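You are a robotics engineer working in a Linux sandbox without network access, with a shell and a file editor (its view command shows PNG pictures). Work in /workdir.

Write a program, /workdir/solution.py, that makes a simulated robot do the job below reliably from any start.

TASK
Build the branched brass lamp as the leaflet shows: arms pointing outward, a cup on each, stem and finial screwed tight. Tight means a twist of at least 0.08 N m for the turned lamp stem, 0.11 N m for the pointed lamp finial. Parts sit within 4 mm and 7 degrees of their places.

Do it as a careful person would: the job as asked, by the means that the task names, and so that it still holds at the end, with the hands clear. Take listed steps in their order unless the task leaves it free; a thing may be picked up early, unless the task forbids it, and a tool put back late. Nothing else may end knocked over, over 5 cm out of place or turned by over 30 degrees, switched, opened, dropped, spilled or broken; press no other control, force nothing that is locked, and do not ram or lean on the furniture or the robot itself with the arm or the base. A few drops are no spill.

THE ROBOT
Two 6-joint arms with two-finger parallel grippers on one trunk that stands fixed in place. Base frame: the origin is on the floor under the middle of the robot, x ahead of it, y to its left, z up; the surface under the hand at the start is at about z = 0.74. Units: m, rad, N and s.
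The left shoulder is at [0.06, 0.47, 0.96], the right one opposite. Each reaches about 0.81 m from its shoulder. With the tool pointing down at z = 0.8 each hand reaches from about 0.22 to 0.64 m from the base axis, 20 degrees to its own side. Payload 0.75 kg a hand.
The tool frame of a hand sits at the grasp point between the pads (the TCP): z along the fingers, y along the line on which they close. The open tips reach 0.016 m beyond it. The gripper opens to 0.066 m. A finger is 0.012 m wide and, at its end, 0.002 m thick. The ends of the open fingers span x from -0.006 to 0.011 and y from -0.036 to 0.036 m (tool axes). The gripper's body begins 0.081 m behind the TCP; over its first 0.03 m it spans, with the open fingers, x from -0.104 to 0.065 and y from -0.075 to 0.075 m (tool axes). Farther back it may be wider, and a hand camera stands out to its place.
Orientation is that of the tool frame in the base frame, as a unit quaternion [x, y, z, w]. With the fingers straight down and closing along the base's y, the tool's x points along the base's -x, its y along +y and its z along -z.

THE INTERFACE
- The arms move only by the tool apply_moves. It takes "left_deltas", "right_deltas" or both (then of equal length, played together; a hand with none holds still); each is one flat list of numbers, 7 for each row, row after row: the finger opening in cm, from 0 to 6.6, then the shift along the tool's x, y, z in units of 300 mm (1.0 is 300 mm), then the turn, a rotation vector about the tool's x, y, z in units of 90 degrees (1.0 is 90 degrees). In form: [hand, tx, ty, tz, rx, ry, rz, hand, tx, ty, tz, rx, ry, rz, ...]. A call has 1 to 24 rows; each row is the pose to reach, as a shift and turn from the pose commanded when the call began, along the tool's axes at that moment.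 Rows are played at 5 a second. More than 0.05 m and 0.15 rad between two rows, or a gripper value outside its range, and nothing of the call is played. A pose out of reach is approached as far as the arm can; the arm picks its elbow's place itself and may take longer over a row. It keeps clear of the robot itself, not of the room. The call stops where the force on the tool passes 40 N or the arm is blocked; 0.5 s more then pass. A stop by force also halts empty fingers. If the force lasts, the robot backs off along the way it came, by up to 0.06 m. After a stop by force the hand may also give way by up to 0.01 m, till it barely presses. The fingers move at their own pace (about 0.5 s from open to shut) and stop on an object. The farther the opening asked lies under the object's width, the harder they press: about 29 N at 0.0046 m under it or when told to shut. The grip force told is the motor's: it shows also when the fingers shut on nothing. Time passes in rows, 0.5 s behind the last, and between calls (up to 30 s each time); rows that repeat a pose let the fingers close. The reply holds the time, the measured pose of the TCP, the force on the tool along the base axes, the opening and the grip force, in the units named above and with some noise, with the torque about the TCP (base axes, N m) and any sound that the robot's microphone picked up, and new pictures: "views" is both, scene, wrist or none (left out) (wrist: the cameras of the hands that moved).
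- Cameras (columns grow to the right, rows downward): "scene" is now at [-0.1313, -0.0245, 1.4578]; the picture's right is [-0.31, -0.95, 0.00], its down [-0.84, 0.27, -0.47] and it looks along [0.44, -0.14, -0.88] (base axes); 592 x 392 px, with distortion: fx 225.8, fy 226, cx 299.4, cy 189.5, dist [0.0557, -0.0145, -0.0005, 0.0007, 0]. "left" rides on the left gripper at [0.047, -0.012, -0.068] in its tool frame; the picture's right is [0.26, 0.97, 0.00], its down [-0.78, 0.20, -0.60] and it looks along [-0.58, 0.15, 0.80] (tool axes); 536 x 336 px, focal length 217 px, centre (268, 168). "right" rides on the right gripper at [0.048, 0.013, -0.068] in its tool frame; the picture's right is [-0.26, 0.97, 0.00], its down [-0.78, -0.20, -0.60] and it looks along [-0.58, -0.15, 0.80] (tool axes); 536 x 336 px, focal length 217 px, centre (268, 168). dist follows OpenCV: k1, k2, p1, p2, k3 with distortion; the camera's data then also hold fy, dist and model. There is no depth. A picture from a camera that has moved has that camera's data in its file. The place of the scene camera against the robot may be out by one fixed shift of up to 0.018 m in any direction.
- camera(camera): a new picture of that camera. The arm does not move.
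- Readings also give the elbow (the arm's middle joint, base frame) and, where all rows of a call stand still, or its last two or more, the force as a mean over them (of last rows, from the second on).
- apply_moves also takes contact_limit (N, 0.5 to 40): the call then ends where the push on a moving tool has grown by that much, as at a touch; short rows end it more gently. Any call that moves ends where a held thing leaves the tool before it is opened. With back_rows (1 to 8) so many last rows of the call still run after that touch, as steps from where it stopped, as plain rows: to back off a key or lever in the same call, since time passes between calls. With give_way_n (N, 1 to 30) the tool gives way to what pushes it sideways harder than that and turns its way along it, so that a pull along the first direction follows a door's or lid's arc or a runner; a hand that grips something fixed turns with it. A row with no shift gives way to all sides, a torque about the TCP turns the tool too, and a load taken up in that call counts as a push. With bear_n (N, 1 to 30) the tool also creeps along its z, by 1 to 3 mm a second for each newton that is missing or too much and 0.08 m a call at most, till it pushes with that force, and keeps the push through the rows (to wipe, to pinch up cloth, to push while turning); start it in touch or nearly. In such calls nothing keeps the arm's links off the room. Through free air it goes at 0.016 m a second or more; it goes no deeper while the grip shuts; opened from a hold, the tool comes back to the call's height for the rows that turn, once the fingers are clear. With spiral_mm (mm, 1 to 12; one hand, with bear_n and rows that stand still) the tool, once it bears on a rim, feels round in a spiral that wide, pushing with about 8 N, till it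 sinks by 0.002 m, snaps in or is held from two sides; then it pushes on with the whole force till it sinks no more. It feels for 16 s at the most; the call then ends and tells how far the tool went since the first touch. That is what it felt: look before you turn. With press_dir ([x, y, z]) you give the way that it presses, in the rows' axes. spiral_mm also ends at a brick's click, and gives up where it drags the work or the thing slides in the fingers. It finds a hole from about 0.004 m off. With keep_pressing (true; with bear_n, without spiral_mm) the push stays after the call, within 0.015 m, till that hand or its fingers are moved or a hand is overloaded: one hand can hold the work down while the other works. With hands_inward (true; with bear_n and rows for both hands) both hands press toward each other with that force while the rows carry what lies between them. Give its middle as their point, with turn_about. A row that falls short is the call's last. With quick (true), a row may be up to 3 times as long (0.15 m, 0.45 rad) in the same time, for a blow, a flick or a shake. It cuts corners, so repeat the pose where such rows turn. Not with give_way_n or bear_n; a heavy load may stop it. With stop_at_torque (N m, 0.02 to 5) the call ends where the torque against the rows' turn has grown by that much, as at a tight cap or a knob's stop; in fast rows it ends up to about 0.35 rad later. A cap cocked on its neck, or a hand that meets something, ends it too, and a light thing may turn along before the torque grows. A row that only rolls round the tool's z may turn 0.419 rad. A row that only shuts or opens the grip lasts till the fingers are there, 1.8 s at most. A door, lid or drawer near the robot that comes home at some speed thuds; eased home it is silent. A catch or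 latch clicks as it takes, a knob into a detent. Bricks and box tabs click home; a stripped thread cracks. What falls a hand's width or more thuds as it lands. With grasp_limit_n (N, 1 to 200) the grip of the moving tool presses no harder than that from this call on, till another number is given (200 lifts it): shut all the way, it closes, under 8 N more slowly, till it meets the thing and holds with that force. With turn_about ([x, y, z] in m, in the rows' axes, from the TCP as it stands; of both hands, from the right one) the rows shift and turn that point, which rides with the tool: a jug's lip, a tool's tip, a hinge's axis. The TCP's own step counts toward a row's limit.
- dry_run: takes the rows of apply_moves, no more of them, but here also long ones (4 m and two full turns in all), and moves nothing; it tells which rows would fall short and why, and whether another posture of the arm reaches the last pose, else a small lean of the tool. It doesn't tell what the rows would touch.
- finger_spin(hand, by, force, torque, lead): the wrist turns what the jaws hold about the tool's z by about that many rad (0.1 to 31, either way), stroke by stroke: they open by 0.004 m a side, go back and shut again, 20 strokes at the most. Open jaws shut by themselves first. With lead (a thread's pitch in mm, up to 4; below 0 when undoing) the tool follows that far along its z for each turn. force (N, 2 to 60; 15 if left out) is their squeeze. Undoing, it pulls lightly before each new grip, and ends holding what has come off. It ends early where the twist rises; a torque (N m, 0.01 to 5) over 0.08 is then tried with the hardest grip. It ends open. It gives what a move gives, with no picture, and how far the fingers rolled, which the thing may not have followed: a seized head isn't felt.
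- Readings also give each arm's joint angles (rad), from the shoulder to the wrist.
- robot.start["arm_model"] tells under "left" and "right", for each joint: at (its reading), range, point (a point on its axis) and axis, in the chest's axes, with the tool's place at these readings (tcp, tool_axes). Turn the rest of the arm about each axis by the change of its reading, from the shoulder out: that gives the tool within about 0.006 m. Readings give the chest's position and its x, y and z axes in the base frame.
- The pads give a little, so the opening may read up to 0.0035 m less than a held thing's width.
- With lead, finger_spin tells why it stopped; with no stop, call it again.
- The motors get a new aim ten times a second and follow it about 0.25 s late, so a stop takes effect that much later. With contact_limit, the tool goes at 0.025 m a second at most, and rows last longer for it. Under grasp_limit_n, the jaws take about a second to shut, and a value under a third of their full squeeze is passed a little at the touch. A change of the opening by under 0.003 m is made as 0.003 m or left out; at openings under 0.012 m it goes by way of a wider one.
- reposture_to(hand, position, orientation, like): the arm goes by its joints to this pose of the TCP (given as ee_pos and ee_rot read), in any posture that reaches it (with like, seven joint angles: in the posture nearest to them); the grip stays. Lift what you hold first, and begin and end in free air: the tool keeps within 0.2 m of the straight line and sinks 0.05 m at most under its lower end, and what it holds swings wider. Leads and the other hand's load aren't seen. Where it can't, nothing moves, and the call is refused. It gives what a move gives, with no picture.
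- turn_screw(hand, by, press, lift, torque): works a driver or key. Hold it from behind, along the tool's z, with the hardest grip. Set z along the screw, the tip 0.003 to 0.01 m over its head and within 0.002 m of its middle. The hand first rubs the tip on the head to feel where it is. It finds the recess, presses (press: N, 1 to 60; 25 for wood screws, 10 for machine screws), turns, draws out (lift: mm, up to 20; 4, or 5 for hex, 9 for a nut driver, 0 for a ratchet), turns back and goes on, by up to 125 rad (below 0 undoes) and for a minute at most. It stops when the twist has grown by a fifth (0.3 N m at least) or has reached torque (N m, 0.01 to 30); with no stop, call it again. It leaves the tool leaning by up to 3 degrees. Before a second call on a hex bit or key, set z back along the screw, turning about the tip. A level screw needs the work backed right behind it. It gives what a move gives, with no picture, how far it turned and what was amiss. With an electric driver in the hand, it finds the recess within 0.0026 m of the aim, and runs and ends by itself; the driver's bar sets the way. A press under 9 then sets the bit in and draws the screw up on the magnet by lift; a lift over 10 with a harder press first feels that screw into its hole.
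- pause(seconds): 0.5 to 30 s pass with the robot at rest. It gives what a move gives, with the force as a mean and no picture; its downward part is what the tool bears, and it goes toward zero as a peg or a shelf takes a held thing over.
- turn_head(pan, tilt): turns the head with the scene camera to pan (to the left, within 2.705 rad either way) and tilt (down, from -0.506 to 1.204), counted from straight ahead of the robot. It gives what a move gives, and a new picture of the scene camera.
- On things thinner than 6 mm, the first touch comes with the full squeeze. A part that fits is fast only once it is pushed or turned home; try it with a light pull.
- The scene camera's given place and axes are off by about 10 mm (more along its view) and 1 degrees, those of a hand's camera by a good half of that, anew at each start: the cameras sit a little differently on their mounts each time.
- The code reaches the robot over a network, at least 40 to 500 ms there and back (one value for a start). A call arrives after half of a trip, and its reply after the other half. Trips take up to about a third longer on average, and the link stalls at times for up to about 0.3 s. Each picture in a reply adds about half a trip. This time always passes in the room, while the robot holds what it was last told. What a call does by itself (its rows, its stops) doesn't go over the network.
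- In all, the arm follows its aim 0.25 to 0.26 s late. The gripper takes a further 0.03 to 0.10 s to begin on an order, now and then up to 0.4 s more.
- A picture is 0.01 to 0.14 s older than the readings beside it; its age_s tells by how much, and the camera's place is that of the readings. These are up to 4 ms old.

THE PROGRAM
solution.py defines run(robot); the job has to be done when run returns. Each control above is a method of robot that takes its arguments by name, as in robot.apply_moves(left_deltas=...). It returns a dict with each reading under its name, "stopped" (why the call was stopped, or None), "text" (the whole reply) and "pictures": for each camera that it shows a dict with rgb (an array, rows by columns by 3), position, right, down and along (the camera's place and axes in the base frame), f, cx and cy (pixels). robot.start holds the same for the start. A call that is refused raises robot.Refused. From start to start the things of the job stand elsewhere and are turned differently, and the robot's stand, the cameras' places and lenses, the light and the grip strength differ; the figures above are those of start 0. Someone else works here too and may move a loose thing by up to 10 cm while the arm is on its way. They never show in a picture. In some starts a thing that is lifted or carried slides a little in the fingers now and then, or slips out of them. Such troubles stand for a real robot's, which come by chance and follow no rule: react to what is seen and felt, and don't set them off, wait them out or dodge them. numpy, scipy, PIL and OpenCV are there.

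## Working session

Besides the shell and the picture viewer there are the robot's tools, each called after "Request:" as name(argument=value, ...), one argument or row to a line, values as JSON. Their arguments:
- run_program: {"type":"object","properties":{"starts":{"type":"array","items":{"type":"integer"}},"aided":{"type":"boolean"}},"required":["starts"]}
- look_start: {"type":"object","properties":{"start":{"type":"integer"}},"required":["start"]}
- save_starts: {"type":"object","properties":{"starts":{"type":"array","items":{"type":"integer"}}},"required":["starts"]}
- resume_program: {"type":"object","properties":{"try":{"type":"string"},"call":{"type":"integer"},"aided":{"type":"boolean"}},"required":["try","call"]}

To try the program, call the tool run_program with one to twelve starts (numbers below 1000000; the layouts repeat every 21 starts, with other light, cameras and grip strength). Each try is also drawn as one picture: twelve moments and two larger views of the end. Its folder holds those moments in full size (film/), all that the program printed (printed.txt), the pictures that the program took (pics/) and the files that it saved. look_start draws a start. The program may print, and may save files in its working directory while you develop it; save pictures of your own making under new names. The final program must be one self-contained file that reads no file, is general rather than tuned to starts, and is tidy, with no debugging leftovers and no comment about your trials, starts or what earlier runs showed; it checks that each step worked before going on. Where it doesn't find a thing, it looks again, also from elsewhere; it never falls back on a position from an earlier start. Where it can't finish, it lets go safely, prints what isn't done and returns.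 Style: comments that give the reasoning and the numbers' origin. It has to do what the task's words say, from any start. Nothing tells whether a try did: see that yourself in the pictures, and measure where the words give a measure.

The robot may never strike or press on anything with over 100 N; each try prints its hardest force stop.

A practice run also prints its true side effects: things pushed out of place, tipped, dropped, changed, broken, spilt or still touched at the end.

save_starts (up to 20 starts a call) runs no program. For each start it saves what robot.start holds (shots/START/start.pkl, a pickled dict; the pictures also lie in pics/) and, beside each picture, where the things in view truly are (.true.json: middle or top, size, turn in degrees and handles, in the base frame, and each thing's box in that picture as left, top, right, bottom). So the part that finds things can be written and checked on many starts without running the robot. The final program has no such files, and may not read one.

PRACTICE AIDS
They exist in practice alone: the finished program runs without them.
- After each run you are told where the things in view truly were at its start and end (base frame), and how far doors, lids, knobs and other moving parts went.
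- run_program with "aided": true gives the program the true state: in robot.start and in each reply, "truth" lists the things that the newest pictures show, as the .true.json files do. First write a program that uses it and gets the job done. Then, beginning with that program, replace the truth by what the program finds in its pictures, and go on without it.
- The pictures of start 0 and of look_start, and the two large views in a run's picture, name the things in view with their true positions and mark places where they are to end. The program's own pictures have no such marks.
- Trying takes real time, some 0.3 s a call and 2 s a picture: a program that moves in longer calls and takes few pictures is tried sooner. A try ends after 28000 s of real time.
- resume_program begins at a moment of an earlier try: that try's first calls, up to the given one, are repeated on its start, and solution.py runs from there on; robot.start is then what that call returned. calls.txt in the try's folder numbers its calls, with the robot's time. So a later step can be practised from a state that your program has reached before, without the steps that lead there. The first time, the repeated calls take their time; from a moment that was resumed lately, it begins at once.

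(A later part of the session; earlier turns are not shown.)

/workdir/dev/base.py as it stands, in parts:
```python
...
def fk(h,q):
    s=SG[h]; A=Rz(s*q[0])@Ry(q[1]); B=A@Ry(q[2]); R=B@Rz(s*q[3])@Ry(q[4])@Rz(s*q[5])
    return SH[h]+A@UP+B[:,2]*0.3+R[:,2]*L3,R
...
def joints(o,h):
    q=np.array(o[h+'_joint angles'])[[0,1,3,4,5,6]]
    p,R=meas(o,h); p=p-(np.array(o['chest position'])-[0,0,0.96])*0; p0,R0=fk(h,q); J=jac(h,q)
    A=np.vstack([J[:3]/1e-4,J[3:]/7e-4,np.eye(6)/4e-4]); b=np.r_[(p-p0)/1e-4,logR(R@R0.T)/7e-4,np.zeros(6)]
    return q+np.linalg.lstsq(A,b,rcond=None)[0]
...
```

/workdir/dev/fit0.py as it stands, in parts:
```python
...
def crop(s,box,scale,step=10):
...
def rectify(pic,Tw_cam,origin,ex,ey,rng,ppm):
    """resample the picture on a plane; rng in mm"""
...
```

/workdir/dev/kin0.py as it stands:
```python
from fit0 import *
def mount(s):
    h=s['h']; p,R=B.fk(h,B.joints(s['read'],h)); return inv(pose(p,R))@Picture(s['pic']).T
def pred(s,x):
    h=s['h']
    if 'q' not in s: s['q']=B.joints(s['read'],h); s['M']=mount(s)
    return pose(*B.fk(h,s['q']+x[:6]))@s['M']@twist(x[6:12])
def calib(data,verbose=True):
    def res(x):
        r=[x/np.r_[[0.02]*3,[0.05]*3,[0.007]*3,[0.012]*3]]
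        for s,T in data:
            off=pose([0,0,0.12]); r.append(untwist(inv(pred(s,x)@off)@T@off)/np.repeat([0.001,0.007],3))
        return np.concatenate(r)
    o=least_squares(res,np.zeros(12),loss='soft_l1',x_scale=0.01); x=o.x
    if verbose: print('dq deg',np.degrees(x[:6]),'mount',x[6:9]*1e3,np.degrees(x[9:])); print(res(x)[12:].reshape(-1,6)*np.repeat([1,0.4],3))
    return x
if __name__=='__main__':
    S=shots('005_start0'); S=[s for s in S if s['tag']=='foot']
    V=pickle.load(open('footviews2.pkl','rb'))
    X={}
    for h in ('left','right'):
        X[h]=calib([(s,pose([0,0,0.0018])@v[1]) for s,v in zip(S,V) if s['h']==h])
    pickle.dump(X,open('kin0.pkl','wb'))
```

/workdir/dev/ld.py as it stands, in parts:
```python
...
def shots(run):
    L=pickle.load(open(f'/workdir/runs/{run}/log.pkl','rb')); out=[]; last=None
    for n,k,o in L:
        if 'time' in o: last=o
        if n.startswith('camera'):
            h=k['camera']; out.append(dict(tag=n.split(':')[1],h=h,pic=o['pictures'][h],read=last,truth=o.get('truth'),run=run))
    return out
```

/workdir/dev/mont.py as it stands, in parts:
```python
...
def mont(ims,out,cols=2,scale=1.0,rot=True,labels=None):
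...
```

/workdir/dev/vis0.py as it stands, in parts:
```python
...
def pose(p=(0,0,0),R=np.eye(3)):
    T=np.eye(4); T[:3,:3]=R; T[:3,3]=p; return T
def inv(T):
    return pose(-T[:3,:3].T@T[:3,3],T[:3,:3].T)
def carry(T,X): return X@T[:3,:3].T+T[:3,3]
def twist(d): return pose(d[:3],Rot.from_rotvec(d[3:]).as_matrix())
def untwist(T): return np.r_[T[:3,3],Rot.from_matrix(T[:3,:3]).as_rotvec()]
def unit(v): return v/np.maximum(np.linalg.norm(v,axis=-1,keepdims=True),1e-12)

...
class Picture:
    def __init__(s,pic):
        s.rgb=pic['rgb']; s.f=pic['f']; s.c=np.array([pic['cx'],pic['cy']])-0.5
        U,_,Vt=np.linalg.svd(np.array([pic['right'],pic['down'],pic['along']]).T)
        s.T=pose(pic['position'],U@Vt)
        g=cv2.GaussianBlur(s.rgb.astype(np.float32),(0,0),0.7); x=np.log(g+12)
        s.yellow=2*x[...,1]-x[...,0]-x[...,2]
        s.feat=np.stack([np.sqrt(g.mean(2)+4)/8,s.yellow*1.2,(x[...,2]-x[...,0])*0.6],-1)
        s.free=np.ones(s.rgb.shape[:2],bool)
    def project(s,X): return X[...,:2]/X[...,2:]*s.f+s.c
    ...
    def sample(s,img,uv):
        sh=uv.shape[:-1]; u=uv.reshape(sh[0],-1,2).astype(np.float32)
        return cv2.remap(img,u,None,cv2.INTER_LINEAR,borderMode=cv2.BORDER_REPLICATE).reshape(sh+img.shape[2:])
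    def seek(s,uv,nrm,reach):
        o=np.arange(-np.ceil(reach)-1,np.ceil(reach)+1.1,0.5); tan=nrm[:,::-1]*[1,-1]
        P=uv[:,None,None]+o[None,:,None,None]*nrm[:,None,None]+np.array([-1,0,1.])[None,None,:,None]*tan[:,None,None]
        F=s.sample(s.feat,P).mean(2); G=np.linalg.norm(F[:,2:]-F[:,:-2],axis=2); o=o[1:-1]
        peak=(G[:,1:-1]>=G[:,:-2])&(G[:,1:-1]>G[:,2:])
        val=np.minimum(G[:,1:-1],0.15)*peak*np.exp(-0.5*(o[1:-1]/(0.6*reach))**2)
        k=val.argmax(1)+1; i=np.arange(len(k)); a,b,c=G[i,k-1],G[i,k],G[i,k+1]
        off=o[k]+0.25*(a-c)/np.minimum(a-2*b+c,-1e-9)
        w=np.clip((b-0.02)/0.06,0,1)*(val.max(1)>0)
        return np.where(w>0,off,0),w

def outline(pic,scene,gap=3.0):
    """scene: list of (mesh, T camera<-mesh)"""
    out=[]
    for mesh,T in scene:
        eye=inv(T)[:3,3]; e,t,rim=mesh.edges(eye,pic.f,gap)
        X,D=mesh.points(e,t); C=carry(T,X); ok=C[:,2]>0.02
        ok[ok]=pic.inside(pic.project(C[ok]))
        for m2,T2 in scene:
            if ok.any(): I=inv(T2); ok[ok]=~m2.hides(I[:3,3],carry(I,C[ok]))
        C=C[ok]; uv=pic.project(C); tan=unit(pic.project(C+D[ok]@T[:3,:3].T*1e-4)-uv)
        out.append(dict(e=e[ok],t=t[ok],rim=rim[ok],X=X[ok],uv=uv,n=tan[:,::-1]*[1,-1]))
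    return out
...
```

View /workdir/view/a.png

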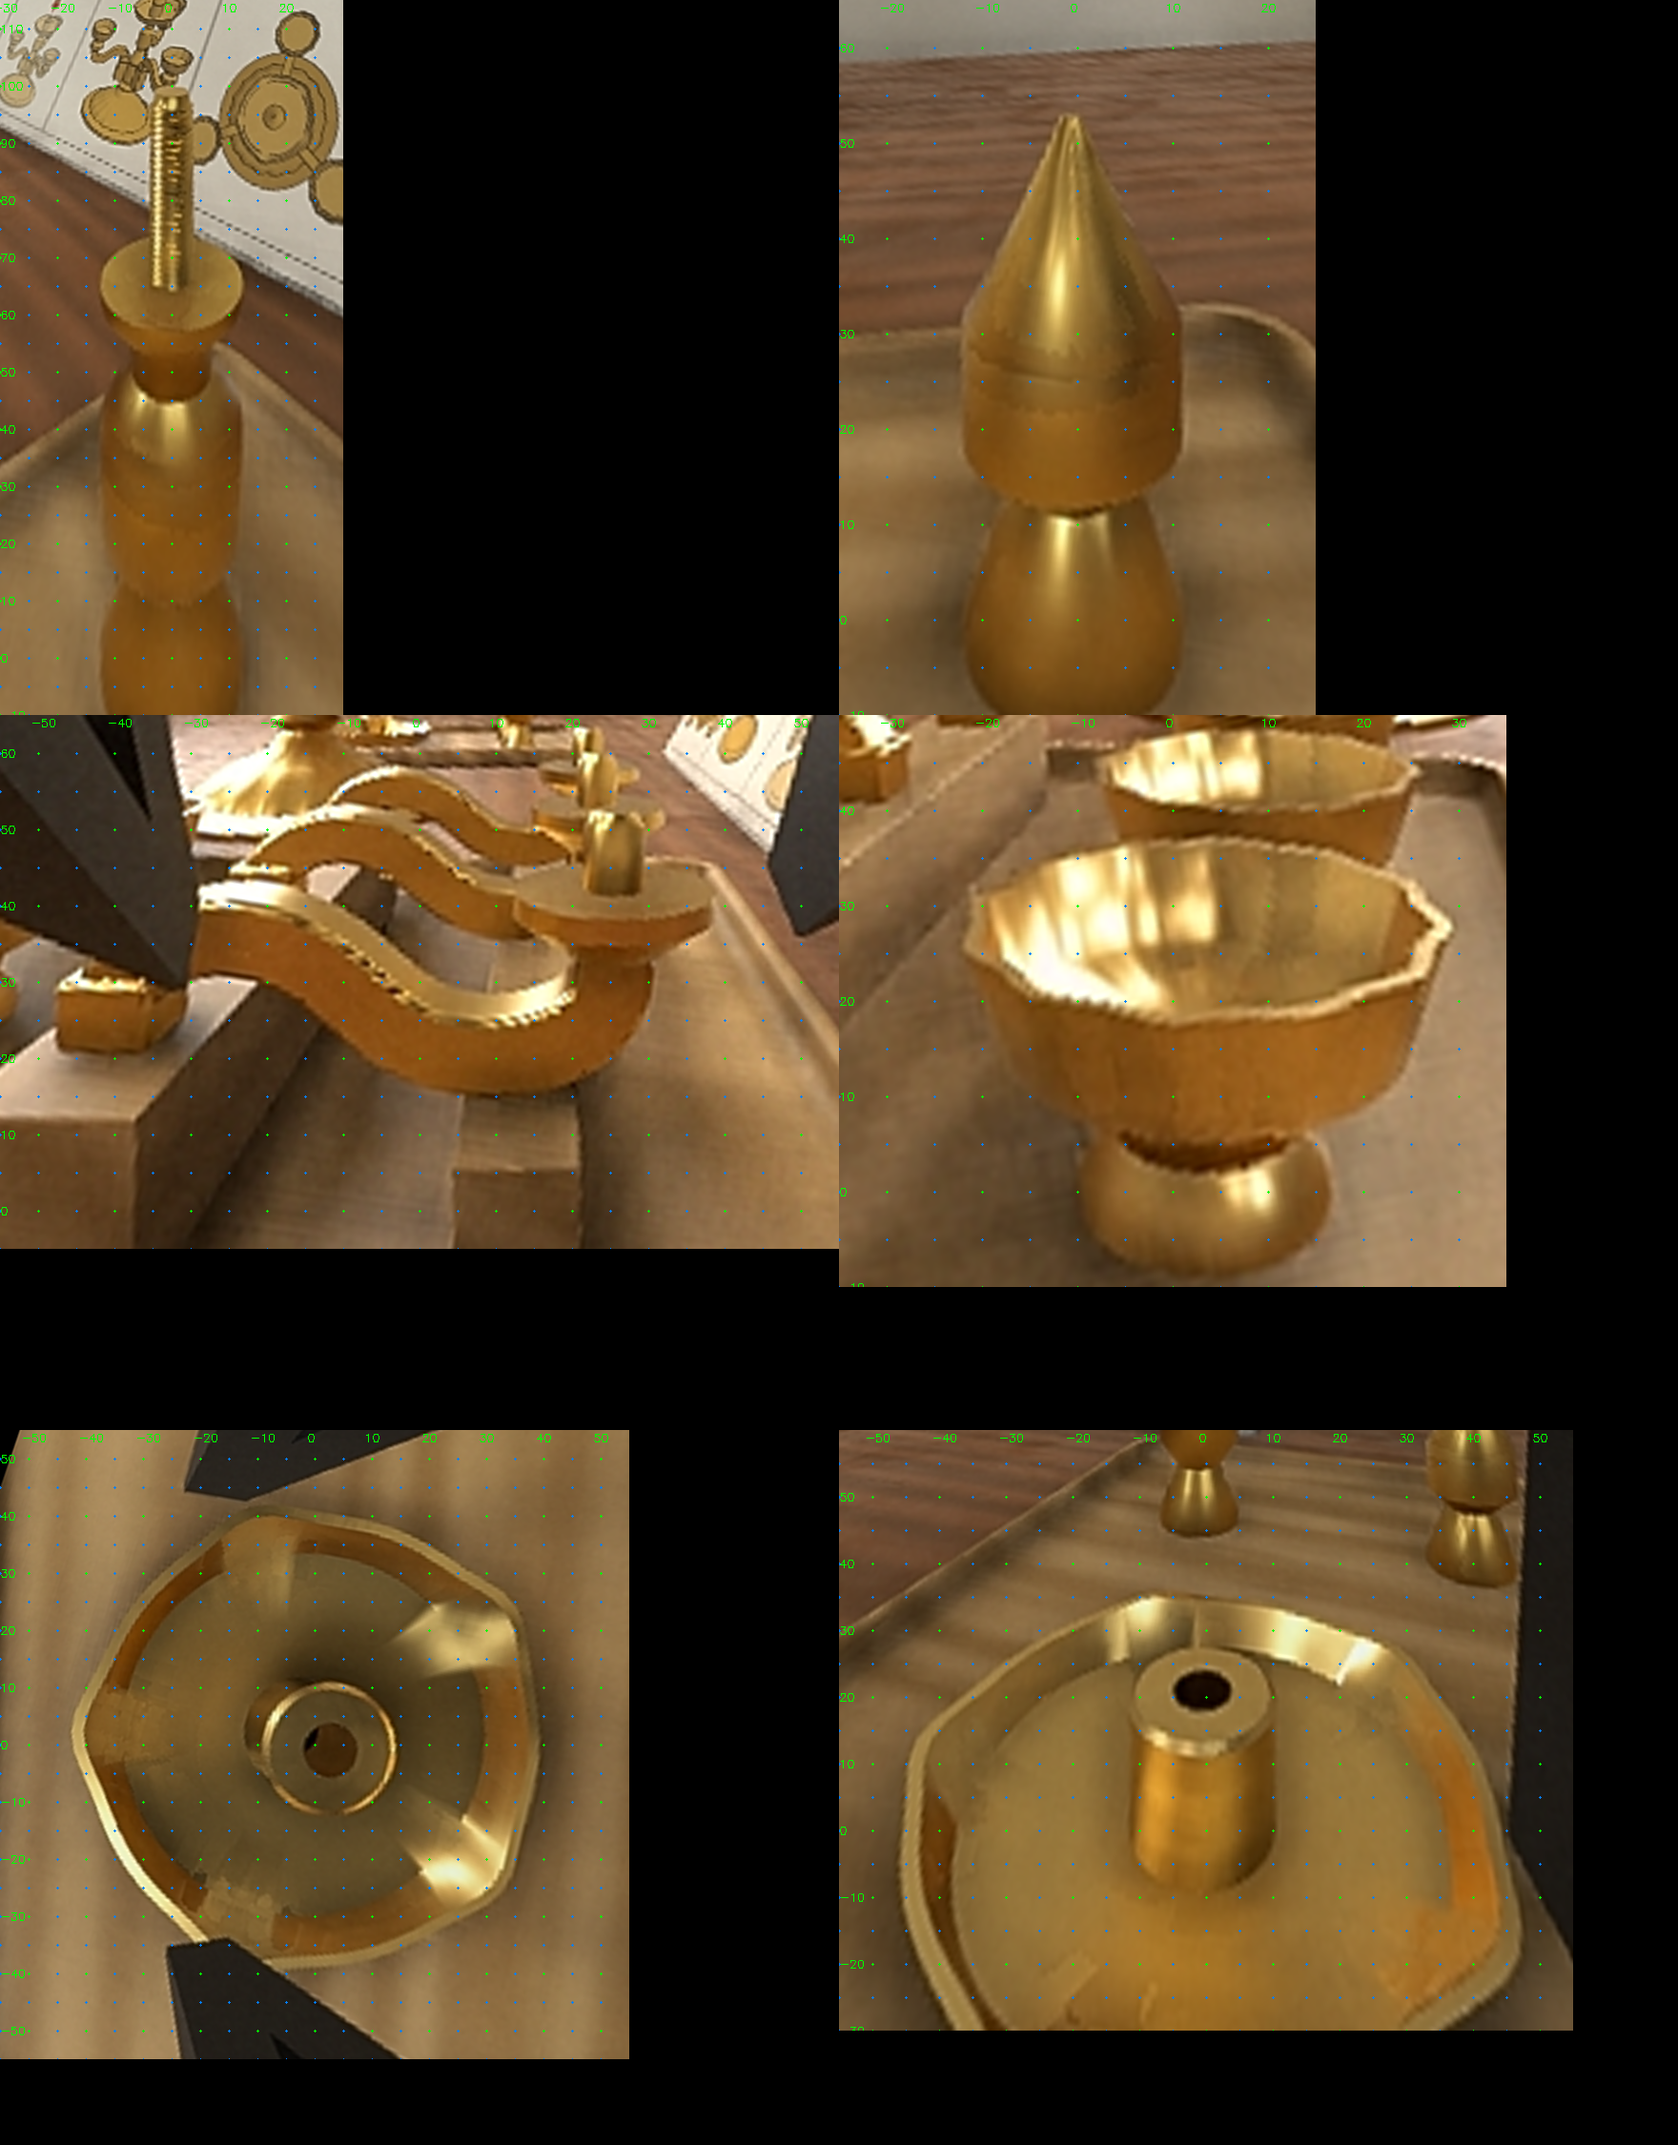

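```bash
cd /workdir/dev; cat > t3.py <<'E'
from kin0 import *
S=shots('004_start0'); S5=shots('005_start0')
out=[]
def br(a): return (255*(a/255.)**0.6).astype(np.uint8)
for s in (S[8],S[11],S5[22]):
    out.append(br(crop(s,(0,0,536,336),1.7,20)))
s=dict(pic=pickle.load(open('/workdir/shots/11/start.pkl','rb'))['pictures']['right']); out.append(br(crop(s,(0,0,536,336),1.7,20)))
mont(out,'/workdir/view/a.png',2,1,rot=False)
E
python3 t3.py
```

```text
(no output)
```

View /workdir/view/a.png

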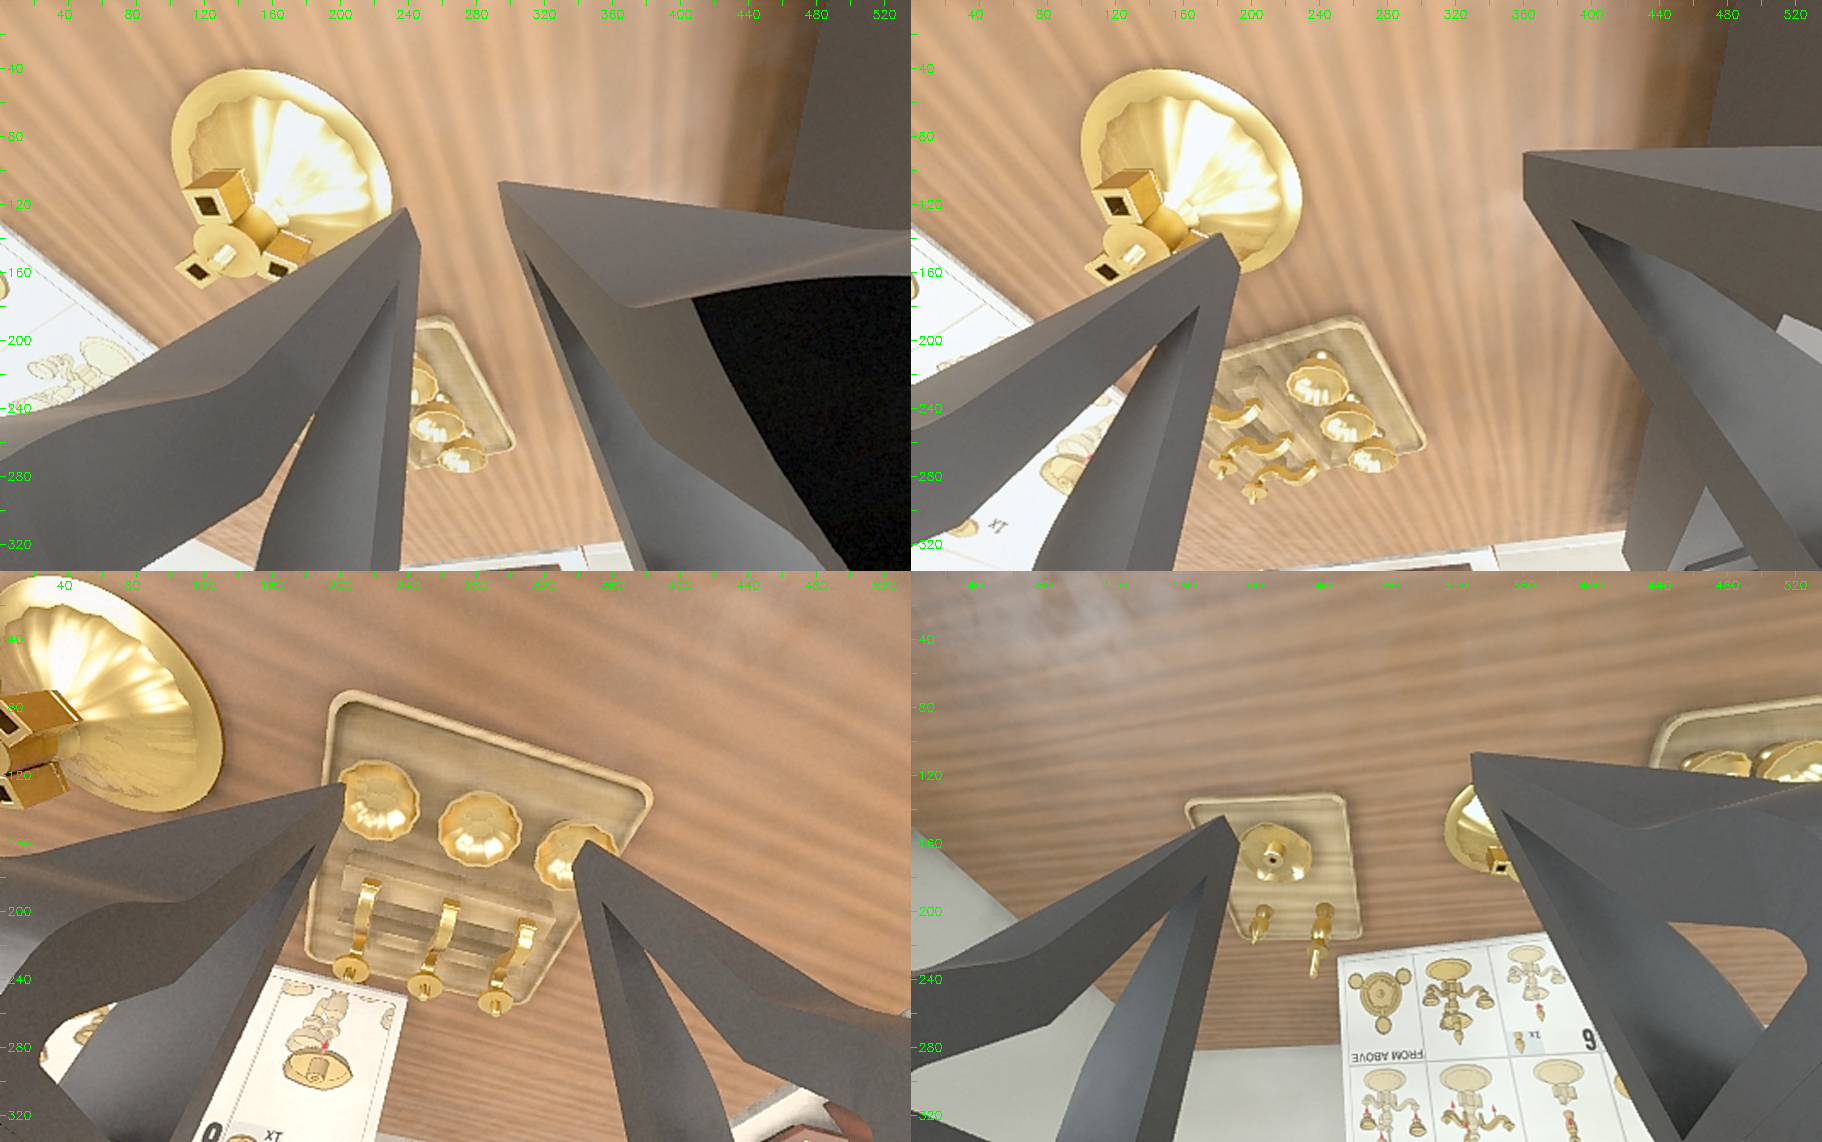

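```bash
cd /workdir/dev; python3 - <<'E'
s=open('vis0.py').read()
a=s.index("    def seek("); b=s.index("def outline")
s=s[:a]+'''    def seek(s,uv,nrm,reach):
        o=np.arange(-np.ceil(reach)-2,np.ceil(reach)+2.1,0.5); tan=nrm[:,::-1]*[1,-1]
        P=uv[:,None,None]+o[None,:,None,None]*nrm[:,None,None]+np.array([-1,0,1.])[None,None,:,None]*tan[:,None,None]
        F=s.sample(s.feat,P).mean(2); G=np.linalg.norm(F[:,2:]-F[:,:-2],axis=2); o=o[1:-1]
        peak=(G[:,3:-3]>=G[:,2:-4])&(G[:,3:-3]>G[:,4:-2])
        val=np.minimum(G[:,3:-3],0.15)*peak*np.exp(-0.5*(o[3:-3]/(0.6*reach))**2)
        k=val.argmax(1)+3; i=np.arange(len(k))
        w=np.clip((G[i,k]-0.02)/0.06,0,1)*(val.max(1)>0)
        C=s.sample(s.soft,P).mean(2); D=(C[:,2:]-C[:,:-2])[i[:,None],k[:,None]+np.arange(-3,4)]
        g=(D*unit(D[:,3:4])).sum(2); j=g[:,1:-1].argmax(1)+1
        a,b,c=g[i,j-1],g[i,j],g[i,j+1]
        off=o[k+j-3]+np.clip(0.25*(a-c)/np.minimum(a-2*b+c,-1e-9),-0.5,0.5)
        return np.where(w>0,off,0),w

'''+s[b:]
s=s.replace("x=np.log(g+12)\n","x=np.log(g+12); s.soft=g\n")
open('vis0.py','w').write(s)
E
cat > m_fing.py <<'E'
from kin0 import *
def finger(p,w):
    L=[]
    for sg in (1,-1):
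        rings=[]
        for z,xa,xb,xc,xd,yi,yo in ((p['zt'],p['a0'],p['b0'],p['a0'],p['b0'],p['i0'],p['i0']+p['t0']),(-30,p['a1'],p['b1'],p['c1'],p['d1'],p['i1'],p['t1'])):
            r=np.array([[xa,yi,z],[xc,yo,z],[xd,yo,z],[xb,yi,z]],float); r[:,1]=(r[:,1]+w*500)*sg
            rings.append(r if sg>0 else r[::-1])
        L.append(np.array([np.tile(rings[1].mean(0),(4,1)),rings[1],rings[0],np.tile(rings[0].mean(0),(4,1))]))
    return L
fp=dict(zt=16,a0=7,b0=-5,i0=0,t0=1,a1=22,b1=-10,c1=22,d1=-10,i1=0,t1=14)
if __name__=='__main__':
    X=pickle.load(open('kin0.pkl','rb')); S=shots('004_start0')
    M=mount(S[11])@twist(X['right'][6:]); pic=Picture(S[11]['pic']); print(M)
    obs=[(0.0659,-1,(183,136.5),(193,157),(156,336),(60,216)),(0.0659,1,(360,89.5),(360,117),(503,336),(536,85)),(0.0198,-1,(238,121.5),(247,144),(236,336),(90,211)),(0.0198,1,(293,106.5),None,(385,336),(440,126))]
    def res(x,ret=False):
        T=inv(M@twist(x[:6])); r=[x[:6]/np.repeat([0.003,0.01],3)]
        zt,a0,b0,i0,b1,i1,c1,t1=x[6:]
        for w,sg,A,Bp,Be,Ae in obs:
            P=lambda x_,y,z: pic.project(carry(T,np.array([x_,sg*(y+w*500),z])/1e3))
            r.append(P(a0,i0+0.5,zt)-A)
            if Bp: r.append(P(b0,i0,zt)-Bp)
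            for e,p0,p1 in ((Be,P(b0,i0,zt),P(b1,i1,-30)),(Ae,P(a0,i0+1,zt),P(c1,t1,-30))):
                d=unit(p1-p0); v=e-p0; r.append([d[0]*v[1]-d[1]*v[0]])
        return np.concatenate(r)
    o=least_squares(res,np.r_[np.zeros(6),16,7,-5,0,-10,0,22,14],x_scale='jac'); print(o.x,o.fun)
E
python3 m_fing.py
```

```text
[[-0.2604 -0.7782 -0.5715  0.0371]
 [ 0.9655 -0.2126 -0.1504  0.0075]
 [-0.0045 -0.591   0.8067 -0.0588]
 [ 0.      0.      0.      1.    ]]
[  0.0026  -0.0006  -0.0004   0.0006  -0.0197   0.0132  16.1017   7.5828  -2.1737   0.1447 -22.9749   6.8205  12.0208  33.1539] [ 0.8523 -0.1877 -0.1328  0.0585 -1.9652  1.3176 -1.0109  1.4478  1.9354  0.6807  2.8149 -7.1182 -0.2757 -1.0083 -0.5913 -1.7678  1.644  -3.1872 -0.684
  1.0527  0.3551  0.1518 -2.1313  5.1627 -0.1579  0.6022 -1.7354  2.8826]
```

```bash
cd /workdir/dev; cat > t4.py <<'E'
from kin0 import *
S=shots('004_start0'); out=[]
def br(a): return (255*(a/255.)**0.6).astype(np.uint8)
for s in S[6:12]:
    pic=Picture(s['pic']); g=pic.soft; m=((g[...,0]-g[...,2]<25)&(g.mean(2)<115)).astype(np.uint8)
    cn=[c for c in cv2.findContours(m,cv2.RETR_EXTERNAL,cv2.CHAIN_APPROX_NONE)[0] if len(c)>300]
    print(s['read']['right_gripper_width'],[[tuple(map(int,p)) for p in cv2.approxPolyDP(c,1.2,True)[:,0] if 150<p[0]<420] for c in cn])
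    out.append(br(crop(s,(160,75,390,190),3.5)))
mont(out,'/workdir/view/a.png',2,1,rot=False)
E
python3 t4.py
```

```text
0.0 [[(406, 155), (363, 141), (294, 123), (264, 117), (199, 161), (191, 164), (173, 217), (176, 218), (174, 220), (167, 335), (193, 309), (197, 311), (192, 335), (278, 335), (279, 329), (277, 326), (275, 277), (275, 232), (277, 230), (281, 237), (300, 318), (301, 324), (299, 326), (301, 333), (316, 332), (317, 335)]]
0.0099 [[(250, 121), (228, 144), (223, 144), (214, 148), (213, 146), (210, 151), (204, 150), (178, 290), (180, 295), (173, 315), (169, 335), (254, 335), (254, 240), (256, 235), (258, 142)], [(312, 117), (284, 114), (284, 118), (295, 141), (321, 187), (324, 189), (334, 186), (336, 187), (336, 189), (330, 193), (333, 198), (336, 199), (335, 200), (337, 198), (340, 201), (337, 204), (339, 203), (341, 205), (349, 229), (347, 232), (350, 235), (348, 238), (352, 242), (350, 244), (354, 255), (352, 262), (356, 267), (355, 273), (357, 275), (356, 277), (351, 273), (341, 260), (304, 176), (296, 161), (296, 164), (338, 293), (349, 335)]]
0.0198 [[(238, 125), (236, 125), (210, 149), (205, 151), (201, 150), (199, 152), (195, 150), (172, 163), (167, 163), (163, 168), (152, 291), (182, 243), (185, 244), (185, 247), (161, 299), (234, 335), (238, 250), (240, 241), (239, 237), (241, 234), (240, 217), (245, 161), (245, 142)], [(415, 123), (297, 109), (319, 136), (323, 145), (323, 151), (321, 154), (324, 158), (323, 161), (326, 161), (325, 164), (322, 165), (310, 149), (310, 156), (342, 237), (349, 264), (368, 316), (367, 319), (373, 335)]]
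0.0301 [[(227, 132), (224, 129), (220, 131), (192, 154), (182, 157), (179, 156), (178, 158), (176, 157), (169, 160), (163, 160), (159, 165), (152, 254), (180, 219), (182, 222), (216, 335), (215, 326), (224, 247), (224, 227), (228, 210), (233, 145)], [(313, 106), (330, 122), (326, 125), (326, 121), (324, 125), (332, 139), (331, 141), (329, 139), (327, 140), (331, 142), (332, 145), (329, 146), (326, 143), (324, 145), (325, 150), (336, 173), (335, 177), (339, 180), (339, 183), (343, 188), (342, 191), (350, 215), (353, 218), (353, 222), (358, 228), (357, 231), (391, 312), (390, 315), (398, 335)]]
0.0451 [[(207, 134), (205, 133), (173, 154), (166, 157), (160, 157), (157, 160), (156, 216), (166, 207), (168, 209), (152, 241), (188, 335), (198, 262), (201, 253), (202, 238), (216, 151)], [(393, 101), (333, 99), (331, 101), (334, 125), (419, 320), (419, 326)]]
0.0659 [[(182, 140), (179, 139), (151, 155), (152, 335), (191, 165), (191, 155)], [(366, 90), (362, 91), (361, 93), (363, 119), (409, 190), (418, 323)]]
```

View /workdir/view/a.png

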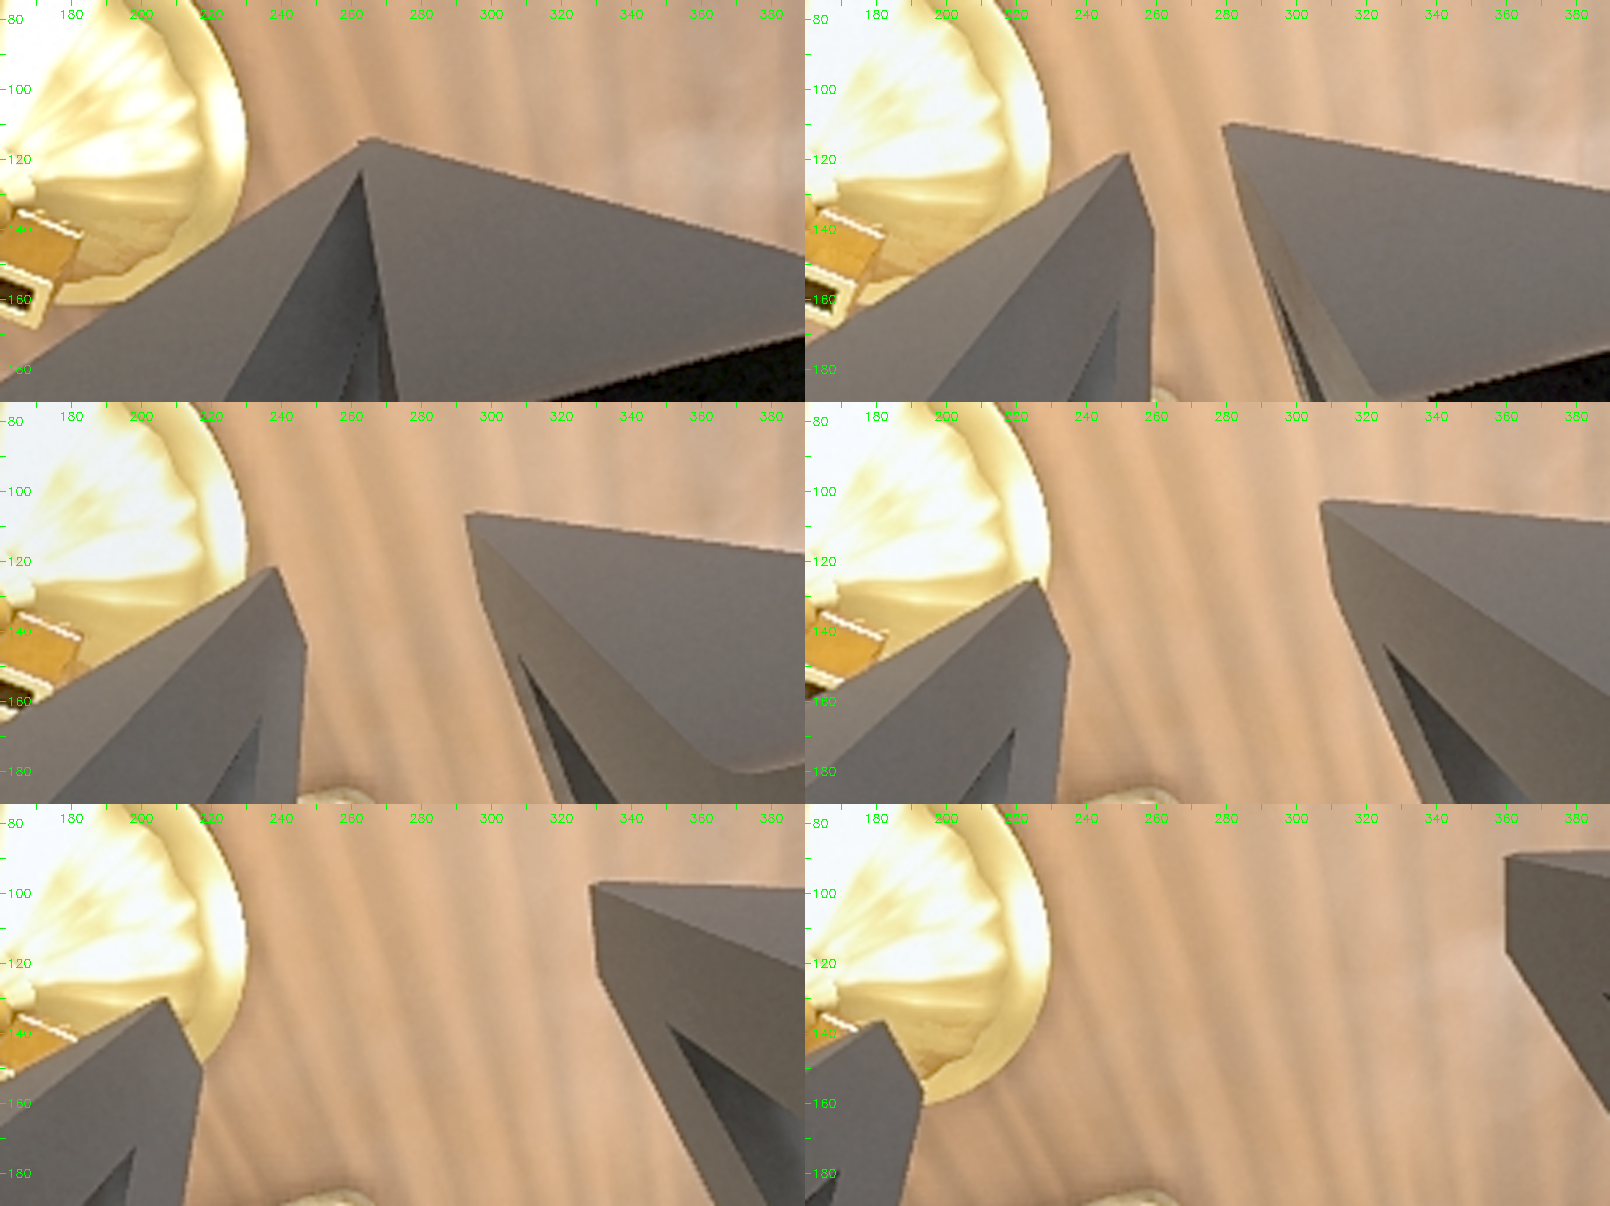

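```bash
cd /workdir/dev; cat > t5.py <<'E'
from m_fing import *
X=pickle.load(open('kin0.pkl','rb')); S=shots('004_start0')
M0=mount(S[11]); M=M0@twist(X['right'][6:]); pic=Picture(S[11]['pic'])
obs=[(9.9,-1,(252,118),(259.5,141)),(9.9,1,(279,110.3),None),(19.8,-1,(238.3,121.3),(247.3,144)),(19.8,1,(292.7,106.7),(297.5,132)),(30.1,-1,(226,124.5),(235.5,147)),(30.1,1,(307,103),(310.5,129)),(45.1,-1,(207,129.7),(217.7,151)),(45.1,1,(328,97.7),(330.5,124)),(65.9,-1,(183,136.3),(193.5,157)),(65.9,1,(360,89.3),(360,117))]
def res(x):
    T=inv(M@twist(x[:6])); r=[x[:6]/np.repeat([0.003,0.02],3)]
    za,a0,zb,b0,i0,i1=x[6:]
    for w,sg,A,Bp in obs:
        P=lambda x_,y,z: pic.project(carry(T,np.array([x_,sg*(y+w/2),z])/1e3))
        r.append(P(a0,i0,za)-A)
        if Bp: r.append(P(b0,i1,zb)-Bp)
    return np.concatenate(r)
o=least_squares(res,np.r_[np.zeros(6),16,7,16,-5,0,0],x_scale='jac'); print(o.x,o.fun.round(1)); print(M@twist(o.x[:6]),np.degrees(untwist(inv(M0)@M@twist(o.x[:6]))[3:]))
E
python3 t5.py
```

```text
[ 0.0012 -0.0003 -0.0002 -0.0004 -0.0031  0.0021 16.0587  7.4209 15.0858 -2.1803  0.2487 -0.0761] [ 0.4 -0.1 -0.1 -0.  -0.2  0.1 -0.5 -0.2  0.2  0.1  0.1  0.3  0.5 -0.2  0.3  0.  -0.   0.3 -0.4  0.  -0.3  0.1 -0.3  0.1  0.   0.3  0.2 -0.3  0.2 -0.3 -0.1
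  0.4  0.5 -0.1  0.4 -0.2 -0.6 -0.4  0.4  0.1 -0.6  0.2 -0.  -0.3]
[[-0.2638 -0.7774 -0.571   0.0371]
 [ 0.9646 -0.2146 -0.1535  0.0087]
 [-0.0032 -0.5913  0.8065 -0.0588]
 [ 0.      0.      0.      1.    ]] [ 0.4358 -0.0304  0.4301]
```

```bash
cd /workdir/dev; cat > t6.py <<'E'
from m_fing import *
S=shots('004_start0')
M=np.array([[-0.2638,-0.7774,-0.571,0.0371],[0.9646,-0.2146,-0.1535,0.0087],[-0.0032,-0.5913,0.8065,-0.0588],[0,0,0,1]])
out=[]
def br(a): return (255*(a/255.)**0.6).astype(np.uint8)
for i,sg in ((11,-1),(11,1),(9,-1)):
    s=S[i]; w=s['read']['right_gripper_width']
    out.append(br(rectify(Picture(s['pic']),M,[0,sg*w/2,0],[1,0,0],[0,0,1],(-25,40,-70,20),7)))
X=pickle.load(open('kin0.pkl','rb'))
for i,ex,rg in ((0,[1,0,0],(-110,70,-170,25)),(2,[0,1,0],(-90,90,-170,25)),(5,[0,1,0],(-90,90,-170,25))):
    s=S[i]; Th=pose(*B.fk('right',B.joints(s['read'],'right')+X['right'][:6]))
    o=[0,0,0]
    if i==0: o=[0,0.036,0]
    out.append(br(rectify(Picture(s['pic']),inv(Th)@pred(s,X['left']),o,ex,[0,0,1],rg,3.2)))
mont(out,'/workdir/view/a.png',3,1,rot=False)
E
python3 t6.py
```

```text
(no output)
```

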